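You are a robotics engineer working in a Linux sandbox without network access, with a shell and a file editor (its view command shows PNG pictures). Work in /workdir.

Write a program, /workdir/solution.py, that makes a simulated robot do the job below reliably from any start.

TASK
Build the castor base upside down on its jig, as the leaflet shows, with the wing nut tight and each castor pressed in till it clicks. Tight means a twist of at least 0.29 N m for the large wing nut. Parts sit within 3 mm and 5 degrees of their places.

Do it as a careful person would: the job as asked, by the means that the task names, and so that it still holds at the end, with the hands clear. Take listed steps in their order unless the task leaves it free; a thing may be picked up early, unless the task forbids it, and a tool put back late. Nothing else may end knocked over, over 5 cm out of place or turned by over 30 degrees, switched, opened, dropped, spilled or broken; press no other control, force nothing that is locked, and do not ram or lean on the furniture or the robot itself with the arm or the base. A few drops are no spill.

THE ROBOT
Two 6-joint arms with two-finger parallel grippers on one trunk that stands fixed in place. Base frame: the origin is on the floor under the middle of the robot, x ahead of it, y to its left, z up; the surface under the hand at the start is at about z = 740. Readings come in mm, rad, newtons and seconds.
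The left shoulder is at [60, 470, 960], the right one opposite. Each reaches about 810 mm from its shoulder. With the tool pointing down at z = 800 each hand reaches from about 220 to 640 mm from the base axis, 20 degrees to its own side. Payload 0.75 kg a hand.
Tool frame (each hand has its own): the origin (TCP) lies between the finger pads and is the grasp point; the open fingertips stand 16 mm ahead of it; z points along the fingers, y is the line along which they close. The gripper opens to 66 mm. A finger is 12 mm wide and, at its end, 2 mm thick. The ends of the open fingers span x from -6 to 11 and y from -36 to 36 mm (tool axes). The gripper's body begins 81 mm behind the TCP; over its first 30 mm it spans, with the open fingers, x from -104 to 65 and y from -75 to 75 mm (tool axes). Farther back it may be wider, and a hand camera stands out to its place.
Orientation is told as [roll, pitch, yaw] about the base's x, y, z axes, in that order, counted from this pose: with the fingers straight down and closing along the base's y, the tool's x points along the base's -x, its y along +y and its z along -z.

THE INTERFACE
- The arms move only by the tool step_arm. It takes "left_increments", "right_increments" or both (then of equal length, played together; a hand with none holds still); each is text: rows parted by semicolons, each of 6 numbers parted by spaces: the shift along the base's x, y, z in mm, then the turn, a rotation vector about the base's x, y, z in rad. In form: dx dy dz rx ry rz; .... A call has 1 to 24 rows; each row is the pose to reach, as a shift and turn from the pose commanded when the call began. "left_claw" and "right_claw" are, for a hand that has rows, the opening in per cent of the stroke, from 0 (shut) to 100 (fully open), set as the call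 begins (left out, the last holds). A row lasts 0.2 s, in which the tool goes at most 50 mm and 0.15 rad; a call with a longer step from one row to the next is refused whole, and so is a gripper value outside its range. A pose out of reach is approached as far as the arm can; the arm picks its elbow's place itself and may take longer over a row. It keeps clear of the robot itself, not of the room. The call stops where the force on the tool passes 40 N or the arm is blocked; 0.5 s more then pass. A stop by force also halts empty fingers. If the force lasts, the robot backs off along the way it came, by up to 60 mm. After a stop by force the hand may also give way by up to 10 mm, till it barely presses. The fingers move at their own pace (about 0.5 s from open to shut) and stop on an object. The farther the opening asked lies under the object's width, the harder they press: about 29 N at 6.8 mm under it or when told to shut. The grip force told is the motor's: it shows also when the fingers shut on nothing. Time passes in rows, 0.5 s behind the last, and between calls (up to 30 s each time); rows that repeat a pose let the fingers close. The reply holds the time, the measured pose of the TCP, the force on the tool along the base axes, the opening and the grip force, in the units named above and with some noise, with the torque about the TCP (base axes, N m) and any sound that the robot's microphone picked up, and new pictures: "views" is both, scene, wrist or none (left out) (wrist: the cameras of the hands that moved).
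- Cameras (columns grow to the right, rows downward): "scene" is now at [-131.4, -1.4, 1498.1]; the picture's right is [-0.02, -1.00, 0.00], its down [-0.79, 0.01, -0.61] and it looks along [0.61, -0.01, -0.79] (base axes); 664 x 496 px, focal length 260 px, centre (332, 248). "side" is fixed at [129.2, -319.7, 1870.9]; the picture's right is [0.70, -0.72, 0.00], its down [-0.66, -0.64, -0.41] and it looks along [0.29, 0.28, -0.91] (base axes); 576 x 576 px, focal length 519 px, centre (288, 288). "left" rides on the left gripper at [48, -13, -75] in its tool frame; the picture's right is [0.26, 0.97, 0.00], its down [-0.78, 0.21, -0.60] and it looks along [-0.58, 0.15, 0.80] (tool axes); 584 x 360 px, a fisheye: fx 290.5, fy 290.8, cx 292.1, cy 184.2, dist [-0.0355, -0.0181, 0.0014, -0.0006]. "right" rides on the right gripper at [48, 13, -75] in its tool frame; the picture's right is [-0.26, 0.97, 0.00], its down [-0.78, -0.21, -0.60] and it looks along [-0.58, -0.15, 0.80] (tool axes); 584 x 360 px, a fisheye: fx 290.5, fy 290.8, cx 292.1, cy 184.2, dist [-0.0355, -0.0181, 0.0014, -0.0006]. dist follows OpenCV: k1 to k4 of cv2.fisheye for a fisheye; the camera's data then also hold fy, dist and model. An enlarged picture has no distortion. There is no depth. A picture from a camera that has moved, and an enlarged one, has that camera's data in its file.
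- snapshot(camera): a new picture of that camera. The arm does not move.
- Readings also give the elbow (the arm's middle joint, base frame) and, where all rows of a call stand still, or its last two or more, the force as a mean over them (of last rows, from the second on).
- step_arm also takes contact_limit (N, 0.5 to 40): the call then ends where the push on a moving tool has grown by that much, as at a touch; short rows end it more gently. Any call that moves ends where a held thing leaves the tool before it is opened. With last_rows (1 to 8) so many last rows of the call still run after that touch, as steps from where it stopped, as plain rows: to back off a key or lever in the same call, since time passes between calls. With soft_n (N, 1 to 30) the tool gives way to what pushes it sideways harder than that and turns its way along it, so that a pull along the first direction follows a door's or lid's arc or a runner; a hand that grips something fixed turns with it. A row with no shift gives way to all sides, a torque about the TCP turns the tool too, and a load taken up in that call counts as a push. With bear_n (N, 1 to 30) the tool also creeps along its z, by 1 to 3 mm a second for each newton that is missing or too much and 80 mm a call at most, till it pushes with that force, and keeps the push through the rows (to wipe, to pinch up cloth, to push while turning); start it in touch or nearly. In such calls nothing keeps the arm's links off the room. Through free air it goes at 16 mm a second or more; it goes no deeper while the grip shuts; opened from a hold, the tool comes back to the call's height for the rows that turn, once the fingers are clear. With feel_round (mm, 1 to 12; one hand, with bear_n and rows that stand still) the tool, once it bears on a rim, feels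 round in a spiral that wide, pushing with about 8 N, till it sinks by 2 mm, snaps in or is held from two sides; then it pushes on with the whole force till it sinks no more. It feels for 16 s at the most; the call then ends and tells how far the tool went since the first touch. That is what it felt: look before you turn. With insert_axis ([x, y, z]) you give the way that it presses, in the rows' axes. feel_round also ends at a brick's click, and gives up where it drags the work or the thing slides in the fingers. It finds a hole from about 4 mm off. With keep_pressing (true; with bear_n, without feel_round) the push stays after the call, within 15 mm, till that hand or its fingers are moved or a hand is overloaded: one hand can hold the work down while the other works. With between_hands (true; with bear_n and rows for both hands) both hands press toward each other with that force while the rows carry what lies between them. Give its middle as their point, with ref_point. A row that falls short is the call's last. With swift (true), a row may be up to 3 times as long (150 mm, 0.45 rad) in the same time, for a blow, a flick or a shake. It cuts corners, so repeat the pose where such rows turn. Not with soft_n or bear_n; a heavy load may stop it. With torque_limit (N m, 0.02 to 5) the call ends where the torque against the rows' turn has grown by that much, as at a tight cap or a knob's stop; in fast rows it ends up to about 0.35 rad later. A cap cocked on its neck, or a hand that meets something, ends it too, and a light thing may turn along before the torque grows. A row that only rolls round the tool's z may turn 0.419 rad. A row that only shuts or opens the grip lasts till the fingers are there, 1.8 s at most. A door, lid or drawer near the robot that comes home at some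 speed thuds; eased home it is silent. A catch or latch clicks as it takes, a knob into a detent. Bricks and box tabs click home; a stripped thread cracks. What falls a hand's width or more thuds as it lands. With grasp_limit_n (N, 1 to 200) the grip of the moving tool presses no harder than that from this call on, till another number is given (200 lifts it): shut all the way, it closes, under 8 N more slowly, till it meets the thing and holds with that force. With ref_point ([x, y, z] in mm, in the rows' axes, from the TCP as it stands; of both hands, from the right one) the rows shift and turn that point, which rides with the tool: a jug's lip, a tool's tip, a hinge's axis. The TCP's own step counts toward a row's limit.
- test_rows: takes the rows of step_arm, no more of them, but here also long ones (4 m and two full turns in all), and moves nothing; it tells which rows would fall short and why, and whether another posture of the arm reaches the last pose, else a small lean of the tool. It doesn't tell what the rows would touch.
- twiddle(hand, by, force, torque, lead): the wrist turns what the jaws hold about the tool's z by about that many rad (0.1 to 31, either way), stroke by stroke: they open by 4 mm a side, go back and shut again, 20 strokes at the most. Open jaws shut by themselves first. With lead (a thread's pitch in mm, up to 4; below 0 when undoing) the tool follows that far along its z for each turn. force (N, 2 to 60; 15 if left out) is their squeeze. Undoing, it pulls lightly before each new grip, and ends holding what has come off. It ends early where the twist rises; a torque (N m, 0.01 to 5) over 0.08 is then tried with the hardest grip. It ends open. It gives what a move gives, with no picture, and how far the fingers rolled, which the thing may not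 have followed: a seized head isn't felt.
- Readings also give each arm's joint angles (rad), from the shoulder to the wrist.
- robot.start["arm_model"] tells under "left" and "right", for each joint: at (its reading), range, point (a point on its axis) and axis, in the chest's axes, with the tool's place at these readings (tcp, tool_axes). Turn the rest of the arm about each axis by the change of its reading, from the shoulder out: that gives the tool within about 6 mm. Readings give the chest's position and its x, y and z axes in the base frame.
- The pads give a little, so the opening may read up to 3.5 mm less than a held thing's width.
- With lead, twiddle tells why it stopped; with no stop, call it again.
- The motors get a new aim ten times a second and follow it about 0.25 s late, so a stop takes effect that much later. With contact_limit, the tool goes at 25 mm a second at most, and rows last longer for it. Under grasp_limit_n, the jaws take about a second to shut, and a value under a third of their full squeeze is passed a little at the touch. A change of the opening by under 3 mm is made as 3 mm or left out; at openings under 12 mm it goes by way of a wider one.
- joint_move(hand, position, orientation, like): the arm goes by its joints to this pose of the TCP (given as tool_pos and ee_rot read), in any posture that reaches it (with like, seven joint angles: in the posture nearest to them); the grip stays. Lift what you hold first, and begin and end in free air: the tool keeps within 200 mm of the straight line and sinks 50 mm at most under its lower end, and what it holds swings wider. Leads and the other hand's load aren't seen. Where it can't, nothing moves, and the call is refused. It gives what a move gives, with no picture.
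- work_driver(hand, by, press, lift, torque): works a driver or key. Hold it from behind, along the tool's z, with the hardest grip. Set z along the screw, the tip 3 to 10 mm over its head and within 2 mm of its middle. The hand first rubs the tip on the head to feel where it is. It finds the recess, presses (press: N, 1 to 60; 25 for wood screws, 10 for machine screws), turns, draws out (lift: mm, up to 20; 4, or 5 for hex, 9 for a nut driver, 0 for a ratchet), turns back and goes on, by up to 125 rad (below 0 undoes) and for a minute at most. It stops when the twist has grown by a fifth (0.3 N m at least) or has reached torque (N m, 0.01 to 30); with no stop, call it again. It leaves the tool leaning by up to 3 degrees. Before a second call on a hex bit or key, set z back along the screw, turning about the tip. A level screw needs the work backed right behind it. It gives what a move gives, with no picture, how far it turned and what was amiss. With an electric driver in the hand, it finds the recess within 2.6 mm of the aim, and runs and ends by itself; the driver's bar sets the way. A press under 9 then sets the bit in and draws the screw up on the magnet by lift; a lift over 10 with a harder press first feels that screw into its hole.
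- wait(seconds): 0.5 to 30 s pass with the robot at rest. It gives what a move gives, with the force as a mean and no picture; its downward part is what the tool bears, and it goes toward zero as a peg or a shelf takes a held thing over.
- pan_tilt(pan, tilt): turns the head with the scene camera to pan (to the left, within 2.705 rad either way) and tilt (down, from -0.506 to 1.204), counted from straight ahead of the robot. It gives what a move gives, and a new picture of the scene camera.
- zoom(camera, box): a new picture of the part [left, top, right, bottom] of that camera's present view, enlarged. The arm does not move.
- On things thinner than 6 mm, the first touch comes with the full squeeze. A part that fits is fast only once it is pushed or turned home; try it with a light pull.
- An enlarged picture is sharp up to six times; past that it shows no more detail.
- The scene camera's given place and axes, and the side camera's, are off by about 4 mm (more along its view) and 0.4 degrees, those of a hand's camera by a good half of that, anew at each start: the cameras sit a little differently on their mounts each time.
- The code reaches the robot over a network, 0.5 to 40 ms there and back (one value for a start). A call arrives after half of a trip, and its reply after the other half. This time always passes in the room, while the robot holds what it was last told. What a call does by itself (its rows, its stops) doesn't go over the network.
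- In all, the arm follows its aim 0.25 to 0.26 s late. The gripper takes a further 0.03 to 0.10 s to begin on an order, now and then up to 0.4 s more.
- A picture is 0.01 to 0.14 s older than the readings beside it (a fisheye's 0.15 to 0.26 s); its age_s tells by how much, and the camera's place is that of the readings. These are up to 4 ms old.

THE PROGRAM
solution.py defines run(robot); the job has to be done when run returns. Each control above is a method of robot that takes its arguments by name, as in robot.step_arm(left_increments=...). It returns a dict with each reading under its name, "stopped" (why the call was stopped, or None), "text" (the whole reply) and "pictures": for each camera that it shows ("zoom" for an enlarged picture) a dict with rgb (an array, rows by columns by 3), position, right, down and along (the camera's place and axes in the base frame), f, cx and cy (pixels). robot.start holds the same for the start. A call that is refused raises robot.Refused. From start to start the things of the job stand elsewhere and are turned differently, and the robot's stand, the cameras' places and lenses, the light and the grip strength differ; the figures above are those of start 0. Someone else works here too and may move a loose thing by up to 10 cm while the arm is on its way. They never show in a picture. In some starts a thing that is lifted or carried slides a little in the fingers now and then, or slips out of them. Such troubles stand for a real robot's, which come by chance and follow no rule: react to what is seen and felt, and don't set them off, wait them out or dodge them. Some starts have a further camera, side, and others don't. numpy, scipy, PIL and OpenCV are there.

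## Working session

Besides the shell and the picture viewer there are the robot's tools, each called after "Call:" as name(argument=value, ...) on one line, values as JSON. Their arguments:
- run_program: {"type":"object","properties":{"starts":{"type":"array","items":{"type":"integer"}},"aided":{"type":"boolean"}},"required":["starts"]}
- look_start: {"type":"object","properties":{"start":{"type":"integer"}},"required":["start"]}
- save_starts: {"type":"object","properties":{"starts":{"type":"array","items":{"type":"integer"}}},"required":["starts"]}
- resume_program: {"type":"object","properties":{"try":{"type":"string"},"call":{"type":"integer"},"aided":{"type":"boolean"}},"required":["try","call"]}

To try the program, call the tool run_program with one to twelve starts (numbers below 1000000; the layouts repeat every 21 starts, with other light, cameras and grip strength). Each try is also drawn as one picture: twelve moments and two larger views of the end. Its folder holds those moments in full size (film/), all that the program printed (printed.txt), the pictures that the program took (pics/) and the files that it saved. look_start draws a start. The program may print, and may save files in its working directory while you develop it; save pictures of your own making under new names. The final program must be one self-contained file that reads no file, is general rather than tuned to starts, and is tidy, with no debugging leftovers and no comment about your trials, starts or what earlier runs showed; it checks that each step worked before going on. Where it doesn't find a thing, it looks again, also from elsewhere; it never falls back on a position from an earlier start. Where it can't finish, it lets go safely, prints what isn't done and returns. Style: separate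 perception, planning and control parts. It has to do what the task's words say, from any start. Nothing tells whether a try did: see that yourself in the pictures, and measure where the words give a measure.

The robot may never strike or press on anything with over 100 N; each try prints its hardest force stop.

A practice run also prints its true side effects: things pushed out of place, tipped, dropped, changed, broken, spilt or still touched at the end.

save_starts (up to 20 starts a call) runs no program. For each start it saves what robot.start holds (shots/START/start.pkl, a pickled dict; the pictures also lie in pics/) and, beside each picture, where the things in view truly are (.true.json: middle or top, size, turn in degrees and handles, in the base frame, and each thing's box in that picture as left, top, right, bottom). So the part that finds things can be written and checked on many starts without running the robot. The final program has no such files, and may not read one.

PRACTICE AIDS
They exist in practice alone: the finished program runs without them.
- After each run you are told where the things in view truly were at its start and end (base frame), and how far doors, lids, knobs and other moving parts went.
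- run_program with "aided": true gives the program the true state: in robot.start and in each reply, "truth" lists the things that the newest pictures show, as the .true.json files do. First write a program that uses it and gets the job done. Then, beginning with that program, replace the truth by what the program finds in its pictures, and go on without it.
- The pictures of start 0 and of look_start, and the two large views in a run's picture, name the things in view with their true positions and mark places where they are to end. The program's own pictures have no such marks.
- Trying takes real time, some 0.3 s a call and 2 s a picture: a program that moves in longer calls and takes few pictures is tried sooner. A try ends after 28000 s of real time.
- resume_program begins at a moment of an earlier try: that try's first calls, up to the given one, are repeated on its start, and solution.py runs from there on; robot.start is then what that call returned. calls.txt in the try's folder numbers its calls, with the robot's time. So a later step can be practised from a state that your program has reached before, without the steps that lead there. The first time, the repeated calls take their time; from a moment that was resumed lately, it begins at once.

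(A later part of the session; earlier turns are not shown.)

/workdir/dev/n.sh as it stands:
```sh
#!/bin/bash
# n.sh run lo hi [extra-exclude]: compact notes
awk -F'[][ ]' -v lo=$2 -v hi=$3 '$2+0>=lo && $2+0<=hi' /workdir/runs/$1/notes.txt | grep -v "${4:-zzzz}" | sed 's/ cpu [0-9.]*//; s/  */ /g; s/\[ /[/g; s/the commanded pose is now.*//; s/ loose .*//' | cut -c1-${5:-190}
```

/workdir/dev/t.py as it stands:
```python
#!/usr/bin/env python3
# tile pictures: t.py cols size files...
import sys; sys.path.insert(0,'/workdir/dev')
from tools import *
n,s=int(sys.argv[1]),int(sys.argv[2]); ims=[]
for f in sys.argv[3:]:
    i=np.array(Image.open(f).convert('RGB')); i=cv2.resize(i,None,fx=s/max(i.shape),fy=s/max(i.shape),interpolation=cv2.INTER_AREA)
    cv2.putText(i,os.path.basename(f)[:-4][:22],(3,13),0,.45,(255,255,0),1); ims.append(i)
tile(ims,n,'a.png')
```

View /workdir/viz/a.png

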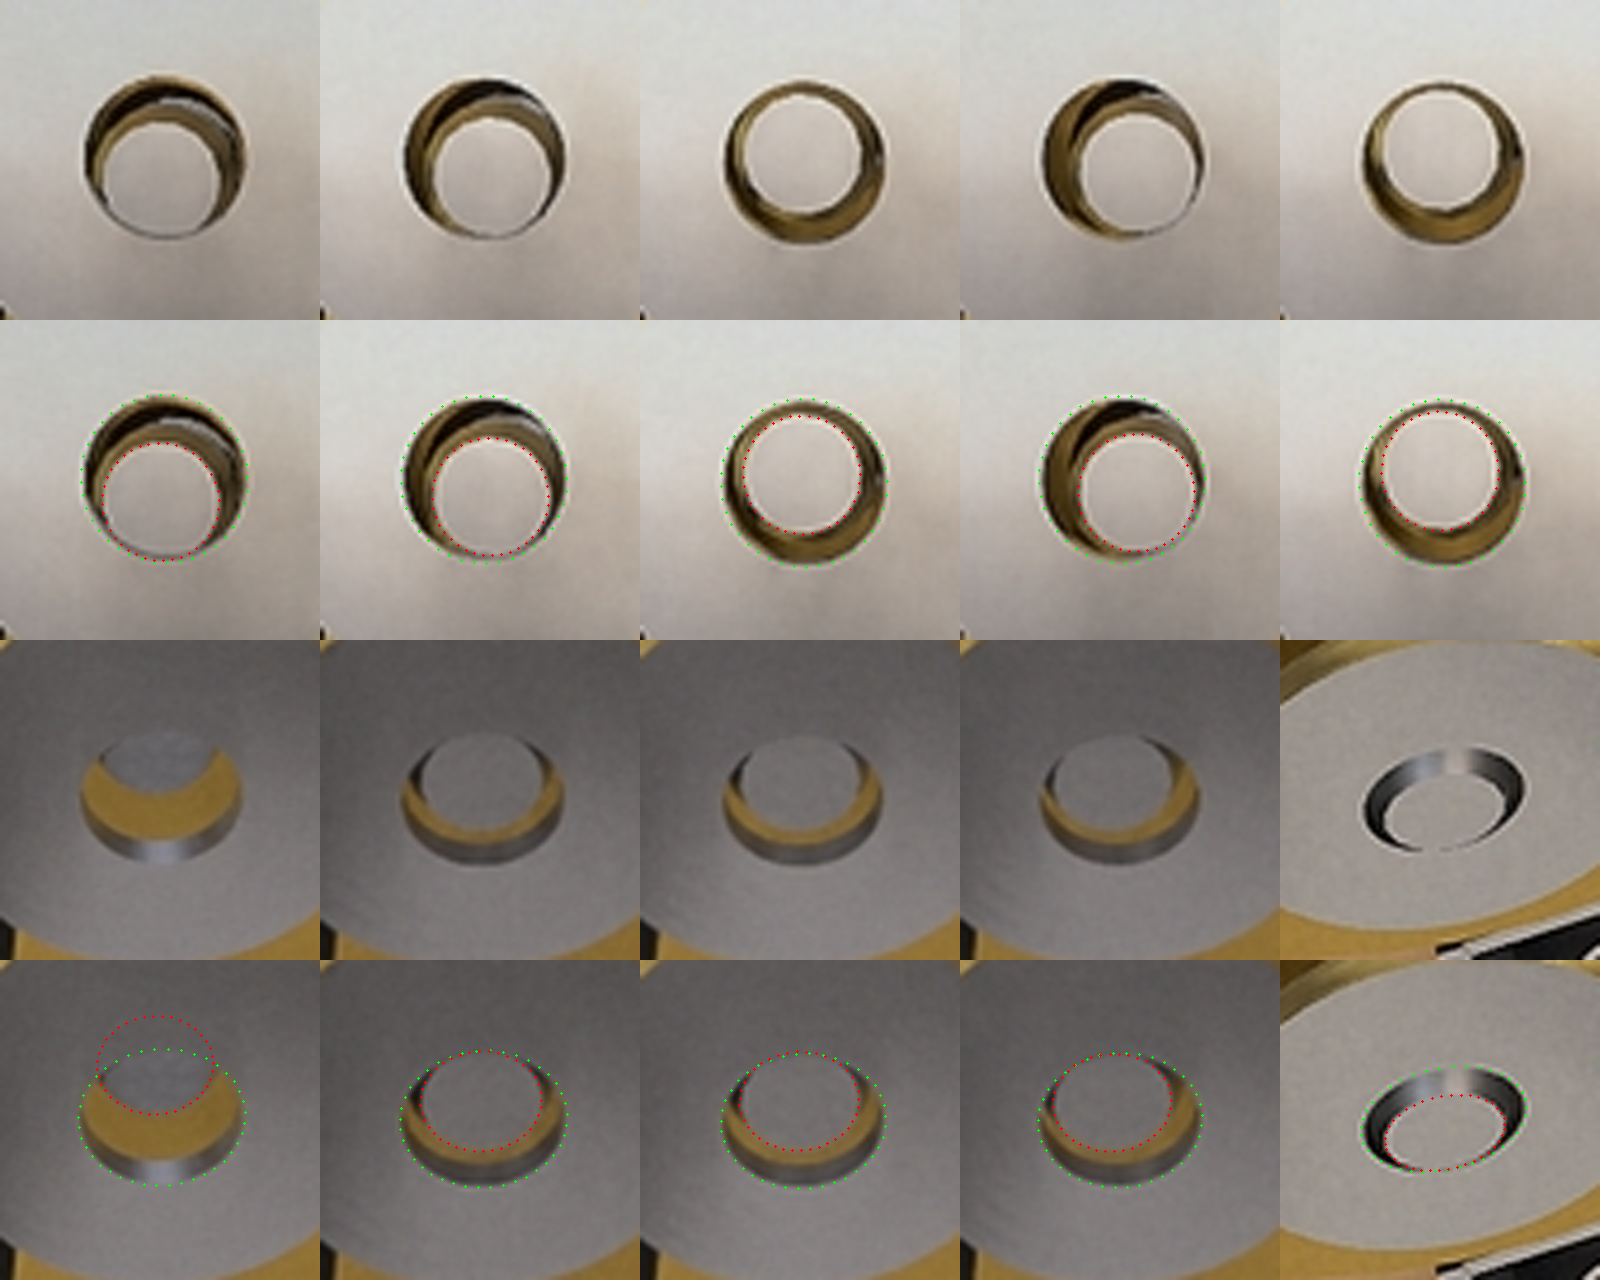

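```bash
cd /workdir && grep -l "feel_round" runs/*/calls.txt runs/*/solution.py dev/*.py dev/*/*.py 2>/dev/null | head; ls runs | tr '\n' ' '; ls; for r in runs/0[23]*; do [ -f $r/notes.txt ] && awk -v r=${r#runs/} '/MOVE.*washer/{on=1; printf "\n%s: ", r} /FITTED washer/{if(on)printf " FITTED"; on=0} /TROUBLE/{if(on)printf " TROUBLE"; on=0} on&&/  grasp/{printf "g%s t%s ", $4,$6} on&&/  slide/{printf " slide"} on&&/look miss/{s=$0; sub(/.*miss \[ */,"",s); sub(/\].*/,"",s); split(s,a," "); if(a[3]<12.3) printf " (%.1f z%.1f)", sqrt(a[1]^2+a[2]^2), a[3]}' $r/notes.txt; done | grep "(" 
```

```text
002_start0 003_start0 003_start1 003_start2 003_start3 003_start4 003_start5 003_start6 003_start7 003_start8 003_start9 004_start0 005_start0 005_start2 006_start0 006_start1 007_start1 008_start0 009_start0 010_start0 011_start0 012_start0 013_start0 014_start0 015_start0 016_start0 017_start0 018_start0 019_start0 020_start0 021_start0 022_start0 023_start0 024_start0 025_start10 025_start11 025_start12 025_start13 025_start14 025_start15 025_start16 025_start17 025_start18 025_start19 026_start0 026_start2 027_start0 028_start0 029_start21 029_start26 029_start28 029_start37 030_start26 031_start26 032_start26 033_start26 034_start26 035_start24 035_start34 035_start39 035_start47 036_start42 036_start43 036_start49 036_start68 037_start43 038_start52 038_start53 038_start64 038_start70 039_start20 039_start73 039_start74 039_start85 040_start23 040_start25 040_start27 040_start95 NOTES.md
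__pycache__
dev
pics
runs
shots
solution.py
src
src_039
start0
viz
026_start2: g166 t17  (0.9 z6.4) FITTED
029_start21: g385 t24  (2.1 z11.6) (0.4 z7.0) FITTED
029_start28: g83 t9  (0.4 z5.8) FITTED
029_start37: g286 t16  (0.5 z1.4) FITTED
035_start24: g246 t25  (0.3 z2.5) FITTED
035_start34: g410 t33  (0.7 z4.4) FITTED
035_start39: g262 t24  (0.3 z3.9) FITTED
036_start42: g146 t24  (1.1 z10.2) slide (0.2 z7.1) FITTED
036_start43: g83 t9  (1.5 z10.3) slide (0.1 z8.2) TROUBLE
036_start68: g421 t32  (0.7 z1.8) FITTED
038_start52: g148 t17  (1.4 z10.8) (0.7 z6.7) FITTED
038_start53: g65 t9  (0.4 z5.8) FITTED
038_start64: g204 t9  (0.2 z5.6) FITTED
038_start70: g148 t16  (0.5 z6.7) FITTED
039_start20: g46 t5  (0.1 z5.6) FITTED
039_start73: g130 t16  (0.1 z6.5) FITTED
039_start85: g11 t9  (0.6 z6.2) FITTED
```

```bash
cd /workdir; n=$(grep -m1 "MOVE.*washer" runs/036_start43/notes.txt | sed 's/^\[\([0-9]*\).*/\1/'); dev/n.sh 036_start43 $n $((n+34)) "sync\|find_support" 170;  n=$(grep -m1 "MOVE.*washer" runs/036_start42/notes.txt | sed 's/^\[\([0-9]*\).*/\1/'); dev/n.sh 036_start42 $n $((n+30)) "sync\|find_support" 170
```

```text
[439 509s] find_released clamp disc s0.74 n309 d[0.7 -0.2 0.4 -0.2 -0.1 -0. ] 
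[439 509s] seated_slot hub s0.74 n317 d[-0. -1.2 -0.1 0. 0.1 0.1] 0
[439 509s] FITTED clamp disc 0
[439 509s] MOVE right washer [324.7 -352.9 763.1] cost 2.6 
[443 515s] refine washer s0.75 n103 d[0.6 1. 0.4 -0.5 0.8 -0.1] 
[443 515s] seated_slot None
[446 518s] grasp 83 tilt 9 q [0.49 0.34 2.24 -0.14 0.67 2.69] miss [0.6 1.1 1.2 0.2 0. 0.3] width 28.8 of 30.0 F [1.5 -0.2 5.2]
[447 520s] lift [-0.5 -1. 30.1 -0.3 0.2 0.1] res 8.22
[452 528s] find_load washer s0.78 n109 d[-0.5 -0.5 0.3 -0.8 0.3 0. ] 
[452 528s] look miss [-1.4 0. 25.2] rot [-0.7 0.3 -0. ] F [-4.6 -3.3 -0.7] w 28.8 m 121
[459 532s] find_load washer s0.78 n109 d[-0. -0. 0. -0.4 -0.3 0. ] 
[459 532s] look miss [-0.3 0.4 13.8] rot [-0.1 0. -0.2] F [-0.8 -0.1 -1.1] w 28.8 m 135
[461 534s] find_load washer s0.79 n110 d[-0.2 -0.1 0.1 -4.2 4.5 0. ] 
[461 534s] look miss [0.7 1.3 10.3] rot [-3.4 3.7 0.3] F [-2.1 -2.4 9. ] w 28.8 m 138
[461 534s] slide
[463 536s] find_load washer s0.74 n107 d[-1. -0.8 1.1 -17.5 19.7 0.4] 
[463 536s] look miss [-0.1 0.1 8.2] rot [-17.2 19.6 0.5] F [-0.3 -1.1 -2.4] w 28.8 m 144
[464 538s] release [498.7 -89.9 818.7] off [1.4 1. 10.2 -0.1 -0.3 0.2] tilt 41 q [0.72 0.59 1.65 0.08 0.17 -0.07] F [1. 1.4 0.2]
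[468 542s] find_released washer LOST s0.00 n0 d[0. 0. 0. 0. 0. 0.] washer LOST s0.00 n0 d[0. 0. 0. 0. 0. 0.] 
[468 542s] TROUBLE Mislaid the washer is not where it was ['fit_one', 'carry_out', '_', 'carry_out', 'seat', 'finish', '_', 'release']
[373 403s] find_released clamp disc s0.71 n318 d[0.9 1.2 -0.1 0.4 -0.2 -0. ] 
[373 403s] seated_slot hub s0.79 n311 d[0.3 -0.2 -0.1 0. 0.1 0.5] 0
[373 403s] FITTED clamp disc 0
[373 403s] MOVE right washer [328.9 -249.3 763. ] cost 3.1 
[377 408s] refine washer s0.81 n102 d[1.4 0.8 0.9 0.3 -0. -0. ] 
[377 408s] seated_slot None
[381 412s] grasp 146 tilt 24 q [0.43 0.44 2.12 0.68 0.74 -2.15] miss [0.3 -0.2 0. 0. 0.3 -0.1] width 29.0 of 30.0 F [-2.2 -0.3 4.7]
[382 414s] lift [-1. -1.2 30.6 0. 0.4 -0.1] res 7.47
[386 419s] find_load washer s0.81 n111 d[-0.3 -0.3 0. 0.4 0.8 0. ] 
[386 419s] look miss [-1.8 0.3 24.9] rot [0.2 0.3 0.2] F [-1.6 -1.5 -0.1] w 29.0 m 116
[390 422s] find_load washer s0.79 n111 d[-0.1 -0. 0.1 0.8 0. -0. ] 
[390 422s] look miss [0.5 0.4 14.7] rot [0.6 -0.3 0.4] F [2.6 3.4 -0.2] w 29.0 m 132
[392 423s] find_load washer s0.71 n111 d[-0.1 -0.1 0.1 -1.8 2.3 -0.1] 
[392 423s] look miss [1. 0.4 10.2] rot [-1.4 1.5 0. ] F [-8.9 -8.7 8.3] w 29.0 m 142
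[392 423s] slide
[394 426s] find_load washer s0.79 n105 d[-0.6 -0.5 0.4 -12.4 13.5 -0.4] 
[394 426s] look miss [-0.1 -0.2 7.1] rot [-12.2 13.4 -0.3] F [7.4 7.9 -0.4] w 29.0 m 152
[395 427s] release [497.8 17.5 818.6] off [0.5 0.5 8. -0.2 0.1 -0.3] tilt 44 q [0.85 0.79 1.31 -0.33 0.31 0.44] F [3.9 5.2 -2.8]
[399 430s] find_released washer s0.79 n99 d[0.2 0.1 -0.3 -0. -0. 0. ] 
[399 430s] seated_slot hub s0.73 n148 d[0.2 -0.5 -0.2 -0.1 0.1 -0.1] 0
[399 430s] FITTED washer 0
[399 430s] MOVE right wing nut [290.3 -376.6 752.6] cost 3.3 
[403 436s] refine wing nut s0.73 n212 d[2.1 1.5 -0.2 1. 1.1 -0.3] 
[403 436s] seated_slot None
```

```bash
cd /workdir && dev/n.sh 040_start95 545 640 "sync\|find_support" 150 | head -50; python3 dev/t.py 3 520 runs/040_start95/s/{0549,0559,0577}.jpg
```

```text
[545 682s] find_released clamp disc s0.68 n311 d[-1. 0.3 0.4 -0.2 -0.2 0. ] 
[545 682s] seated_slot hub s0.67 n234 d[-2.9 -6.3 1.3 0.1 0.1 0. ] 0
[545 682s] FITTED clamp disc 0
[545 682s] MOVE right washer [337.7 -396.4 763. ] cost 2.3 
[549 688s] refine washer s0.73 n93 d[-5.2 0.4 -0.1 -0.2 0.8 -0. ] 
[549 688s] seated_slot None
[554 694s] grasp 47 tilt 8 q [0.3 0.31 2.31 -0.11 0.64 2.75] miss [-0.6 1.6 1.1 0.3 0.2 0.5] width 27.9 of 30.0 F [2.5 -1.8 1.3]
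[555 695s] lift [0.6 0. 30.7 -0.1 -0. -0.1] res 8.55
[559 702s] find_load washer s0.76 n99 d[-0.5 -2.5 -1.6 -1.2 -0.6 0.3] 
[559 702s] look miss [-0.4 -3.8 21.5] rot [-1.2 -0.3 0.3] F [-0.2 0.2 -0.6] w 27.9 m 122
[561 703s] find_load washer s0.77 n99 d[-0.2 -0. 0. -0.2 1. -0. ] 
[561 703s] look miss [-37.5 11. 20.4] rot [-1.5 0.1 0.5] F [5.3 4.8 -2.1] w 27.9 m 161
[569 710s] find_load washer s0.79 n99 d[-0.1 0. 0.1 -0.3 -0.1 -0. ] 
[569 710s] look miss [0.7 2. 15. ] rot [-0.1 -0.2 -0.1] F [1.3 1.5 0.2] w 27.9 m 133
[575 714s] find_load washer s0.79 n99 d[-0. -0. 0.1 -0.2 0.1 0. ] 
[575 714s] look miss [0.3 0.1 14.5] rot [-0.1 0.3 -0.1] F [2.8 2. 0.1] w 27.9 m 133
[577 715s] find_load washer s0.81 n93 d[-0.1 0. 0.2 -0.3 0.2 -0. ] 
[577 715s] look miss [0.7 -0.1 9.7] rot [-0.1 -0.3 0.3] F [-1.3 0.2 14. ] w 27.9 m 140
[585 721s] find_load washer s0.78 n99 d[0. -0. -0. -0.1 -0.1 0. ] 
[585 721s] look miss [0.7 -0.5 14.1] rot [0.1 -0.2 0.1] F [-0.8 -0.9 -1.4] w 27.9 m 133
[589 723s] find_load washer s0.77 n99 d[-0. 0. -0. -0.2 0. -0. ] 
[589 723s] look miss [0.3 -0.2 14.6] rot [0.1 -0.1 0.2] F [-1.3 -0.5 -1.5] w 27.9 m 134
[591 725s] find_load washer s0.81 n93 d[-0.1 -0. 0.2 -0.2 0.3 0. ] 
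[591 725s] look miss [0.7 -0. 10. ] rot [0.1 -0.1 -0.1] F [-1.6 -0.5 5.7] w 27.9 m 140
[598 730s] find_load washer s0.77 n99 d[-0. -0. 0. -0.1 0.1 0. ] 
[598 730s] look miss [-0.1 -0.4 14.1] rot [0.2 0. -0.1] F [0.1 0.5 -0.1] w 27.9 m 135
[600 731s] find_load washer s0.81 n93 d[-0.1 0. 0.1 -0.2 0.1 -0. ] 
[600 731s] look miss [0.6 0.3 10. ] rot [0.2 -0.4 -0.1] F [-1.7 -1.8 9.5] w 27.9 m 140
[608 737s] find_load washer s0.78 n99 d[0.1 0. -0. -0.1 -0. -0. ] 
[608 737s] look miss [0.3 -0.3 13.5] rot [-0. 0.2 -0.1] F [1.4 0.4 -0.2] w 27.9 m 138
[610 738s] find_load washer s0.81 n94 d[0.1 -0. -0.2 0.1 -0.3 -0. ] 
[610 738s] look miss [-0.8 -0.1 10. ] rot [0. -0.3 -0.2] F [0.9 0.1 9.8] w 27.9 m 143
[618 744s] find_load washer s0.77 n99 d[0.1 -0. -0.1 0.1 -0.2 0. ] 
[618 744s] look miss [0.9 0.4 15. ] rot [-0. -0.5 0.2] F [3.7 2.7 -0.1] w 27.9 m 133
[624 748s] find_load washer s0.78 n100 d[0.1 0. -0.2 0.2 -0.2 -0. ] 
[624 748s] look miss [0.5 -0. 15.1] rot [-0.1 -0.4 -0.1] F [1.2 0.1 -1.2] w 27.9 m 133
[626 750s] find_load washer s0.81 n93 d[-0.2 -0. 0.2 -0. 0.3 0. ] 
[626 750s] look miss [-0.7 -0.4 10.1] rot [0.3 -0. -0.1] F [0.1 1.1 6.1] w 27.9 m 143
[627 751s] TROUBLE Trouble the washer does not go into its seat ['fit_one', 'carry_out', '_', 'carry_out', 'seat', 'enter']
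[636 767s] STOP stopped in row 3 (right hand): the force on the tool passed its limit at 46 N (the readings are from after the stop); 
[638 769s] TROUBLE Trouble no place was found for the washer ['recover', 'put_down']
```

View /workdir/viz/a.png

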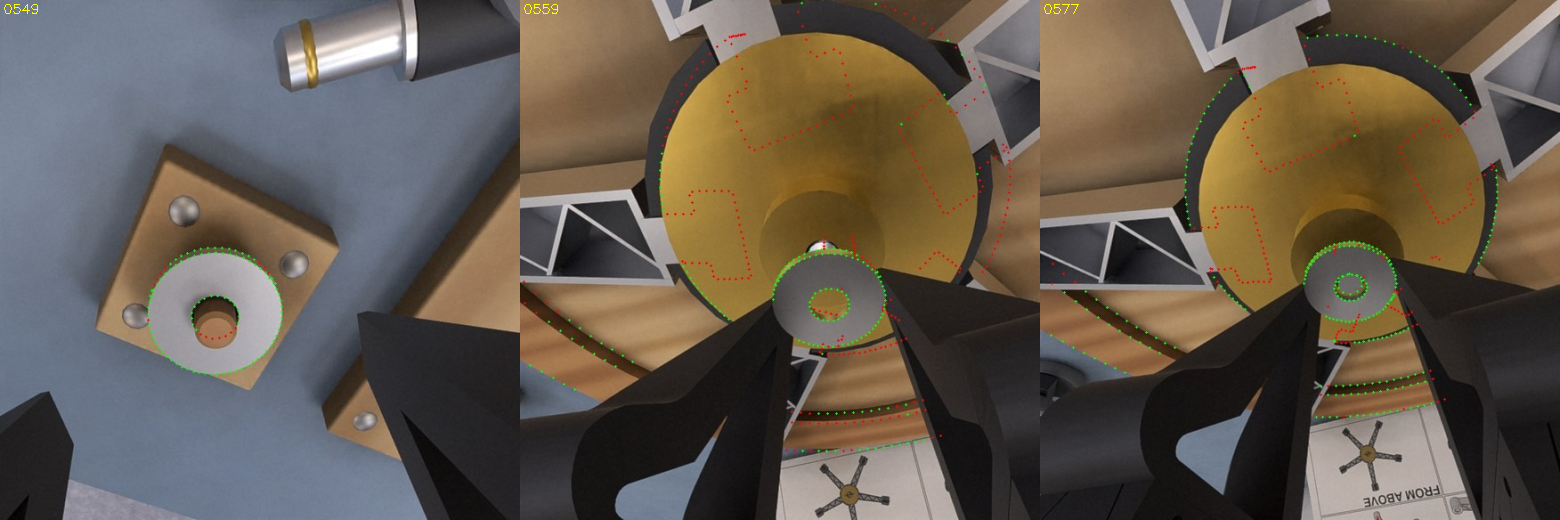

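```bash
cd /workdir && dev/n.sh 040_start27 494 1376 "sync\|overview\|close_view\|find_\|seated_slot" 140 | awk '!/TROUBLE Mislaid/' | head -70; python3 dev/t.py 2 760 runs/040_start27/s/{0524,0528}.jpg
```

```text
[494 496s] TROUBLE Trouble the washer does not go into its seat ['fit_one', 'carry_out', '_', 'carry_out', 'seat', 'enter']
[507 516s] TROUBLE Trouble no place was found for the washer ['recover', 'put_down']
[528 530s] MOVE right washer [339.7 -248. 762.7] cost 4.7 
[530 536s] refine washer LOST s0.00 n0 d[0. 0. 0. 0. 0. 0.] 
[550 552s] MOVE right washer [465.3 -175.7 803.9] cost 4.6 
[554 559s] refine washer LOST s0.00 n0 d[0. 0. 0. 0. 0. 0.] 
[574 575s] MOVE left washer [317.9 -17.8 801.5] cost 4.9 
[580 586s] refine washer LOST s0.00 n0 d[0. 0. 0. 0. 0. 0.] 
[608 616s] MOVE right washer [337.7 -250.1 760.9] cost 5.2 
[612 624s] refine washer s0.80 n113 d[-3.7 3.5 6.2 2.1 -4.7 2. ] 
[615 628s] grasp 409 tilt 15 q [0.73 0.29 2.34 -0.32 0.33 -2.47] miss [1.9 0.7 1.2 0.2 -0.1 -0.4] width 2.0 of 30.0 F [-1.1 -0.7 4.9]
[615 628s] TROUBLE Trouble the fingers did not close on the washer as planned ['fit_one', 'carry_out', '_', 'carry_out', '_', 'grasp']
[634 647s] HEARD thud
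[637 648s] MOVE right washer [466.3 -168.8 804.7] cost 4.3 
[641 654s] refine washer LOST s0.00 n0 d[0. 0. 0. 0. 0. 0.] 
[695 717s] MOVE right washer [326.3 -40.3 762.9] cost 8.4 
[701 732s] refine washer LOST s0.00 n0 d[0. 0. 0. 0. 0. 0.] 
[717 741s] MOVE right washer [465.2 -169. 805.2] cost 4.3 
[721 751s] refine washer LOST s0.00 n0 d[0. 0. 0. 0. 0. 0.] 
[745 772s] MOVE left washer [315.4 -16.4 804.9] cost 2.0 
[751 784s] refine washer LOST s0.00 n0 d[0. 0. 0. 0. 0. 0.] 
[807 859s] TROUBLE Trouble no way was found to take the washer ['fit_one', 'carry_out']
[887 975s] TURN -18
[898 993s] turned -18.1 -> -119.6
[898 993s] MOVE left washer [325.4 -33.1 770.1] cost 2.2 
[902 999s] refine washer LOST s0.00 n0 d[0. 0. 0. 0. 0. 0.] 
[922 1015s] TURN 18
[933 1034s] turned 20.7 -> -96.5
[933 1034s] MOVE left washer [520.2 224.1 762.3] cost 19.1 staging
[939 1047s] refine washer LOST s0.00 n0 d[0. 0. 0. 0. 0. 0.] 
[955 1054s] TURN -18
[965 1072s] turned -18.2 -> -116.7
[965 1072s] MOVE right washer [528.7 -181.3 762.4] cost 8.3 
[971 1085s] refine washer LOST s0.00 n0 d[0. 0. 0. 0. 0. 0.] 
[987 1093s] TURN 18
[998 1111s] turned 19.2 -> -95.1
[998 1111s] MOVE left washer [510.2 223. 762.3] cost 19.1 staging
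[1004 1124s] refine washer LOST s0.00 n0 d[0. 0. 0. 0. 0. 0.] 
[1132 1252s] MOVE right washer [537.7 -186.9 762.5] cost 6.5 
[1136 1263s] refine washer LOST s0.00 n0 d[0. 0. 0. 0. 0. 0.] 
[1264 1404s] MOVE right washer [537.5 -187. 762.5] cost 5.6 
[1268 1413s] refine washer LOST s0.00 n0 d[0. 0. 0. 0. 0. 0.] 
[1376 1538s] END
```

View /workdir/viz/a.png

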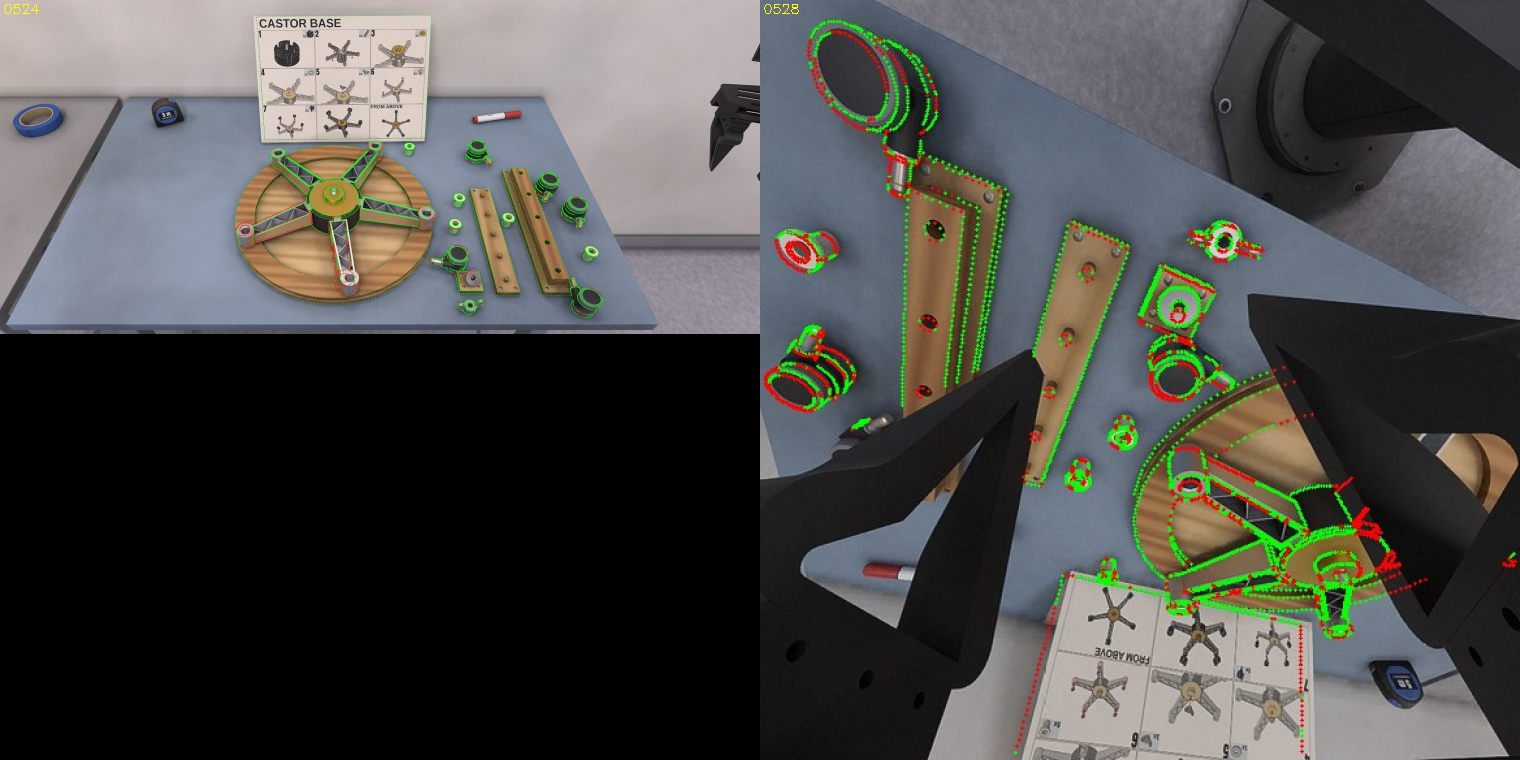

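```bash
cd /workdir && wc -l src/*.py && cat src/40_arm.py
```

```text
   125 src/00_head.py
   130 src/10_shape.py
   236 src/11_parts.py
    36 src/12_fittings.py
   217 src/20_fit.py
    49 src/21_relief.py
   151 src/22_search.py
   249 src/23_survey.py
   127 src/24_scene.py
   262 src/25_observer.py
    82 src/26_calib.py
   114 src/30_kin.py
   146 src/31_space.py
   104 src/32_grips.py
   291 src/33_plan.py
   288 src/40_arm.py
   534 src/41_work.py
   151 src/90_job.py
  3292 total


# ======================================================================================
# Control
# ======================================================================================

class Trouble(Exception):
    """A step that did not go as planned."""


class Stopped(Trouble):
    """A move that the robot ended early."""


class Mislaid(Trouble):
    """A part that is not where it was thought to be."""

    def __init__(self, body):
        super().__init__(f"the {body.shape.name} is not where it was")
        self.body = body


class Replan(Trouble):
    """A step that has to be planned anew from what a closer look has shown."""


class Arm:
    """One arm: where it truly is, and how its soft joints are brought where they should be."""

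    PLAY = np.array([0.05, 0.15, 0.35, 0.1, 0.15, 0.12]) * DEG      # of the joints' friction
    GIVE = np.array([0, 2, 1, 3, 2, 0]) * 1e-3 * DEG                # sag for each mm of lever
    STALL = 4.2 * DEG           # the lag of a shoulder that is too weak to rise
    STROKE = 66.0

    def __init__(self, rig, side):
        self.rig, self.side = rig, side
        start = rig.robot.start
        self.chain = Chain(start["arm_model"][side], start["chest position"])
        self.read(start)
        self.lens = View(start["pictures"][side])
        self.mount = inverse(self.chain.reading(self.q)) @ self.lens.told
        self.load = None
        self.bias = np.zeros(6)                     # where the joints rest, beyond their sag
        self.aim = self.q - self.sag(self.q)        # the joint angles that were last commanded
        self.synced = False                         # whether those are known, not just guessed

    def read(self, reply):
        side = self.side
        axes = Rotation.from_euler("xyz", reply[side + "_ee_rot"]).as_matrix() @ DOWN
        coarse = np.array(reply[side + "_joint angles"])[Chain.JOINTS]
        fine = self.chain.angles(frame(axes, reply[side + "_tool_pos"]))
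        self.q = fine if abs(fine - coarse).max() < 0.02 else coarse
        self.opening = reply[side + "_grip_width"]

    @property
    def pose(self):
        return self.chain.forward(self.q)

    @property
    def mass(self):
        return GRIPS[self.load.shape].mass if self.load else 0.0

    @property
    def reserve(self):
        return self.chain.reserve(self.q, self.mass)

    def points(self, *openings):
        """Points all over the hand and its load, in the tool's frame."""
        points = hand_points(self.chain, self.opening, *openings)
        return np.r_[points, self.load.cloud] if self.load else points

    def sag(self, q):
        return self.bias - self.chain.jacobian(q)[2] * (self.GIVE + GRAVITY * self.mass / Chain.STIFFNESS)

    def play(self, q):
        """By how much each joint trails its aim. The shoulder's friction grows with its burden."""
        return self.PLAY * [1, 1 + abs(self.chain.burden(q, self.mass)) / 2, 1, 1, 1, 1]

    def send(self, aims, opening=None):
        """Commands a row for each set of joint angles."""
        options = {} if opening is None else {self.side + "_claw": float(min(100 * opening / self.STROKE, 100))}
        for first in range(0, len(aims), 24):
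            chunk, origin = np.clip(aims[first:first + 24], *self.chain.stops), self.chain.reading(self.aim)
            rows = [difference(self.chain.reading(aim), origin) for aim in chunk]
            options[self.side + "_increments"] = "; ".join(
                " ".join(f"{value:.5f}" for value in row) for row in rows)
            reply = self.rig.call("step_arm", **options)
            if reply["stopped"] or "out of reach" in reply["text"]:
                self.lose_aim()
                raise Stopped(f"the {self.side} arm stopped: {reply['stopped'] or 'out of reach'}")
            self.aim = chunk[-1]

    def lose_aim(self):
        """Takes up from the readings, after the robot has changed the commanded pose itself."""
        self.aim, self.synced = self.q - self.sag(self.q), False

    def sync(self, q=None):
        """Commands a pose outright, in free air, so that the steps from it are known again."""
        q = self.q if q is None else q
        aim = q - self.sag(q) + self.bias
        pose = self.chain.reading(aim)
        angles = Rotation.from_matrix(pose[:3, :3] @ DOWN).as_euler("xyz")
        reply = self.rig.call("joint_move", hand=self.side, position=pose[:3, 3].tolist(),
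                              orientation=angles.tolist(), like=np.insert(aim, 2, 0).tolist())
        self.aim, self.bias, self.synced = aim, np.zeros(6), True
        if reply["stopped"] or abs(self.q - q).max() > 0.1:
            self.lose_aim()

    def follow(self, path, opening=None, rest=0, free=True):
        """Takes the joints along a list of angles, leading each by what its friction holds back.

        rest is the number of rows to stand still after that; free says that the hand ends in
        free air, where the way the joints trail tells how far they sag.
        """
        aims, play = [self.aim], self.play(self.q)
        held, way = self.q.copy(), np.zeros(6)
        lead = np.clip(self.aim - self.q + self.sag(self.q), -play, play)
        for goal in path:
            way, play = np.where(abs(goal - held) > 0.04 * DEG, np.sign(goal - held), 0), self.play(goal)
            held, lead = np.where(way, goal, held), np.where(way, way * play, lead * 0.5)
            aims += self.rows_between(aims[-1], goal - self.sag(goal) + lead)
        self.send(aims[1:] + aims[-1:] * rest, opening)
        lag = self.q - self.aim
        if lag[1] + lag[2] / 2 > self.STALL and self.reserve < 1.5:
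            self.chain.strength -= max(self.reserve + 0.1, 0)
            self.sync()
        elif free:
            trailing = self.sag(self.q) - lag
            expected = np.where(way, way * play, np.clip(trailing, -play, play))
            step = np.clip((expected - trailing) * 0.55, -0.4 * DEG, 0.4 * DEG)
            self.bias = np.clip(self.bias + step, -2 * DEG, 2 * DEG)

    def rows_between(self, old, new):
        """Aims from old to new, so many that no row is too long. A burdened shoulder rises slowly."""
        rate = max(0.012, (self.chain.reserve(np.array([old, new]), self.mass).min() - 0.3) / 20)
        count = max(1, math.ceil((old - new)[1] / rate))
        while True:
            aims = np.linspace(old, new, count + 1)
            poses = self.chain.reading(aims)
            steps = np.array([difference(a, b) for a, b in zip(poses[1:], poses)])
            excess = max(np.linalg.norm(steps[:, :3], axis=1).max() / 48,
                         np.linalg.norm(steps[:, 3:], axis=1).max() / 0.145,
                         abs(new - old).max() / count / 0.25)
            if excess <= 1:
                return list(aims[1:])
            count = max(count + 1, int(count * excess))

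    def line(self, goal, pace=30.0, **options):
        """Takes the tool straight to a pose, by pace in each row."""
        start = self.pose
        step = difference(goal, start)
        count = max(1, math.ceil(max(norm(step[:3]) / pace, norm(step[3:]) / 0.11)))
        self.trace([blend(start, goal, (k + 1) / count) for k in range(count)], **options)

    def trace(self, poses, **options):
        """Takes the tool through some poses that lie close together."""
        path = [self.q]
        for pose in poses:
            path.append(self.chain.toward(pose, path[-1], self.mass))
            miss = difference(pose, self.chain.forward(path[-1]))
            if norm(miss[:3]) > 4 or norm(miss[3:]) > 12 * DEG or abs(path[-1] - path[-2]).max() > 1.5:
                raise Trouble(f"a move of the {self.side} arm is out of reach")
        self.follow(path[1:], **options)

    def settle(self, goal, across=0.6, along=1.5, lean=0.6 * DEG, tries=5, point=(0, 0, 0)):
        """Nudges the joints till a point of the tool is at its place in the goal."""
        lean *= 4 if self.reserve < 0 else 1
        for count in range(tries + 1):
            miss = apply(goal, point) - apply(self.pose, point)
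            if (norm(miss[:2]) < across and abs(miss[2]) < along
                    and norm(difference(goal, self.pose)[3:]) < lean):
                return True
            if count < tries:
                self.follow([self.q + self.nudge(goal, point, across, along, lean)])
        return False

    def nudge(self, goal, point, across, along, lean):
        """The joints' step toward a goal, leaving alone those that need not move."""
        pose, jacobian = self.pose, self.chain.jacobian(self.q)
        jacobian[:3] += np.cross(jacobian[3:].T, pose[:3, :3] @ point).T
        miss = np.r_[apply(goal, point) - apply(pose, point), difference(goal, pose)[3:]]
        scale = 1 / np.array([across, across, along, lean, lean, lean])
        jacobian, miss = jacobian * scale[:, None], miss * scale
        jitter = np.linalg.norm(jacobian * (self.play(self.q) * 0.25 + 0.025 * DEG), axis=0) ** 2
        best, least, weak = np.zeros(6), math.inf, self.reserve < 0
        for moving in map(np.array, itertools.product((False, True), repeat=6)):
            if moving.any():
                step = np.zeros(6)
                step[moving] = np.linalg.lstsq(jacobian[:, moving], miss, rcond=None)[0]
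                cost = norm(jacobian @ step - miss) ** 2 + jitter[moving].sum() * 0.3
                if cost < least and abs(step).max() < 0.3 and not (weak and step[1] < 0):
                    best, least = step, cost
        return best

    def catch_up(self, goal):
        """Shifts the aim by what the tool lacks to a pose, against a steady push or sag."""
        lack = self.chain.toward(goal, self.q, self.mass) - self.q
        self.send(self.rows_between(self.aim, self.aim + lack.clip(-3 * DEG, 3 * DEG)))

    def press(self, goal, point, force):
        """Aims so far beyond a pose that a point of the tool, held up there, bears straight down."""
        q = self.chain.solve(goal)
        jacobian = self.chain.jacobian(q)
        torques = -force * (jacobian[2] + np.cross(jacobian[3:].T, goal[:3, :3] @ point)[:, 2]) / 1000
        flex, play = torques / Chain.STIFFNESS, self.play(q)
        aim = q - self.sag(q) + flex + np.clip(flex, -play, play)
        self.send([*np.linspace(self.aim, aim, 4)[1:], aim])

    def relax(self):
        """Stops bearing on what the hand touches."""
        self.follow([self.q], free=False)

    def roll(self, angle, opening=None, pause=0):
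        """Rolls the hand to an angle about the tool's z, after a pause of so many rows for the fingers."""
        aim = np.r_[self.aim[:5], angle * self.chain.signs[5]]
        aims = np.linspace(self.aim, aim, 2 + int(abs(aim - self.aim)[5] / 0.4))[1:]
        self.send([self.aim] * pause + list(aims), opening)

    @property
    def rolled(self):
        """The roll that was commanded, and the one that was reached."""
        return self.aim[5] * self.chain.signs[5], self.q[5] * self.chain.signs[5]

    def grip(self, opening):
        self.send([self.aim] * 2, opening)

    def unload(self):
        """Lets go of the load where it is."""
        load, self.load = self.load, None
        self.relax()
        self.grip(load.opening)

    def fingers(self):
        """The fingers as bodies in the tool's frame."""
        return [Body(shift(0, side * self.opening / 2, 0), shape=FINGERS[side]) for side in (1, -1)]

    def pixels(self, tool, points):
        """Where some points lie in the wide picture of the hand's camera, with the tool at a pose."""
        local = apply(inverse(tool @ self.mount), points)
        return unit(local[..., :2]) * np.arccos(unit(local)[..., 2:]) * self.lens.f * 0.985 + self.lens.centre

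    def margin(self, tool, point):
        """How many pixels inside that picture a point lies."""
        pixel = self.pixels(tool, point)
        return min(*pixel, *(self.lens.size - pixel))

    def picture(self, points=None):
        """An enlarged picture from the hand's camera that takes in some points, or the fingers."""
        camera, box = self.pose @ self.mount, np.array([[92.0, 0.0], [492.0, 360.0]])
        if points is not None:
            pixels, size = self.pixels(self.pose, points), self.lens.size
            middle = (pixels.min(0) + pixels.max(0)) / 2
            half = np.minimum(np.maximum(np.ptp(pixels, axis=0) / 2, 55), [200, size[1] / 2])
            middle = np.clip(middle, half, size - half)
            box = np.array([middle - half, middle + half])
        reply = self.rig.call("zoom", camera=self.side, box=box.ravel().round(1).tolist())
        view = View(reply["pictures"]["zoom"], Body(camera))
        view.covers = [(b.shape, inverse(self.mount) @ b.pose, True) for b in self.fingers()]
        return view


class Rig:
    """The robot: both arms and the head."""

    def __init__(self, robot):
        self.robot, self.head, self.snaps = robot, None, 0
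        self.arms = [Arm(self, "left"), Arm(self, "right")]

    def call(self, control, **arguments):
        try:
            reply = getattr(self.robot, control)(**arguments)
        except self.robot.Refused as refusal:
            raise Trouble(f"{control} was refused: {refusal}") from refusal
        if "left_tool_pos" in reply:
            self.snaps += str(reply.get("heard")).count("snap")
            for arm in self.arms:
                arm.read(reply)
        return reply

    def head_view(self):
        """One sharp picture of all the work top, out of enlarged parts of the head's."""
        self.head = self.head or View(self.call("pan_tilt", pan=0, tilt=0.85)["pictures"]["scene"])
        pixels = self.head.project([*itertools.product((220, 900), (-760, 620), [TABLE]), (970, 0, TABLE + 270)])
        low, high = np.maximum(pixels.min(0), 0), np.minimum(pixels.max(0), self.head.size)
        tile = self.head.size / min(6, 1500 / self.head.f)
        firsts = map(np.linspace, low, high - tile, np.ceil((high - low) / tile).astype(int))
        return View(stitch([self.call("zoom", camera="scene", box=np.r_[first, first + tile].tolist())["pictures"]["zoom"]
                            for first in map(np.array, itertools.product(*firsts))]))
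```

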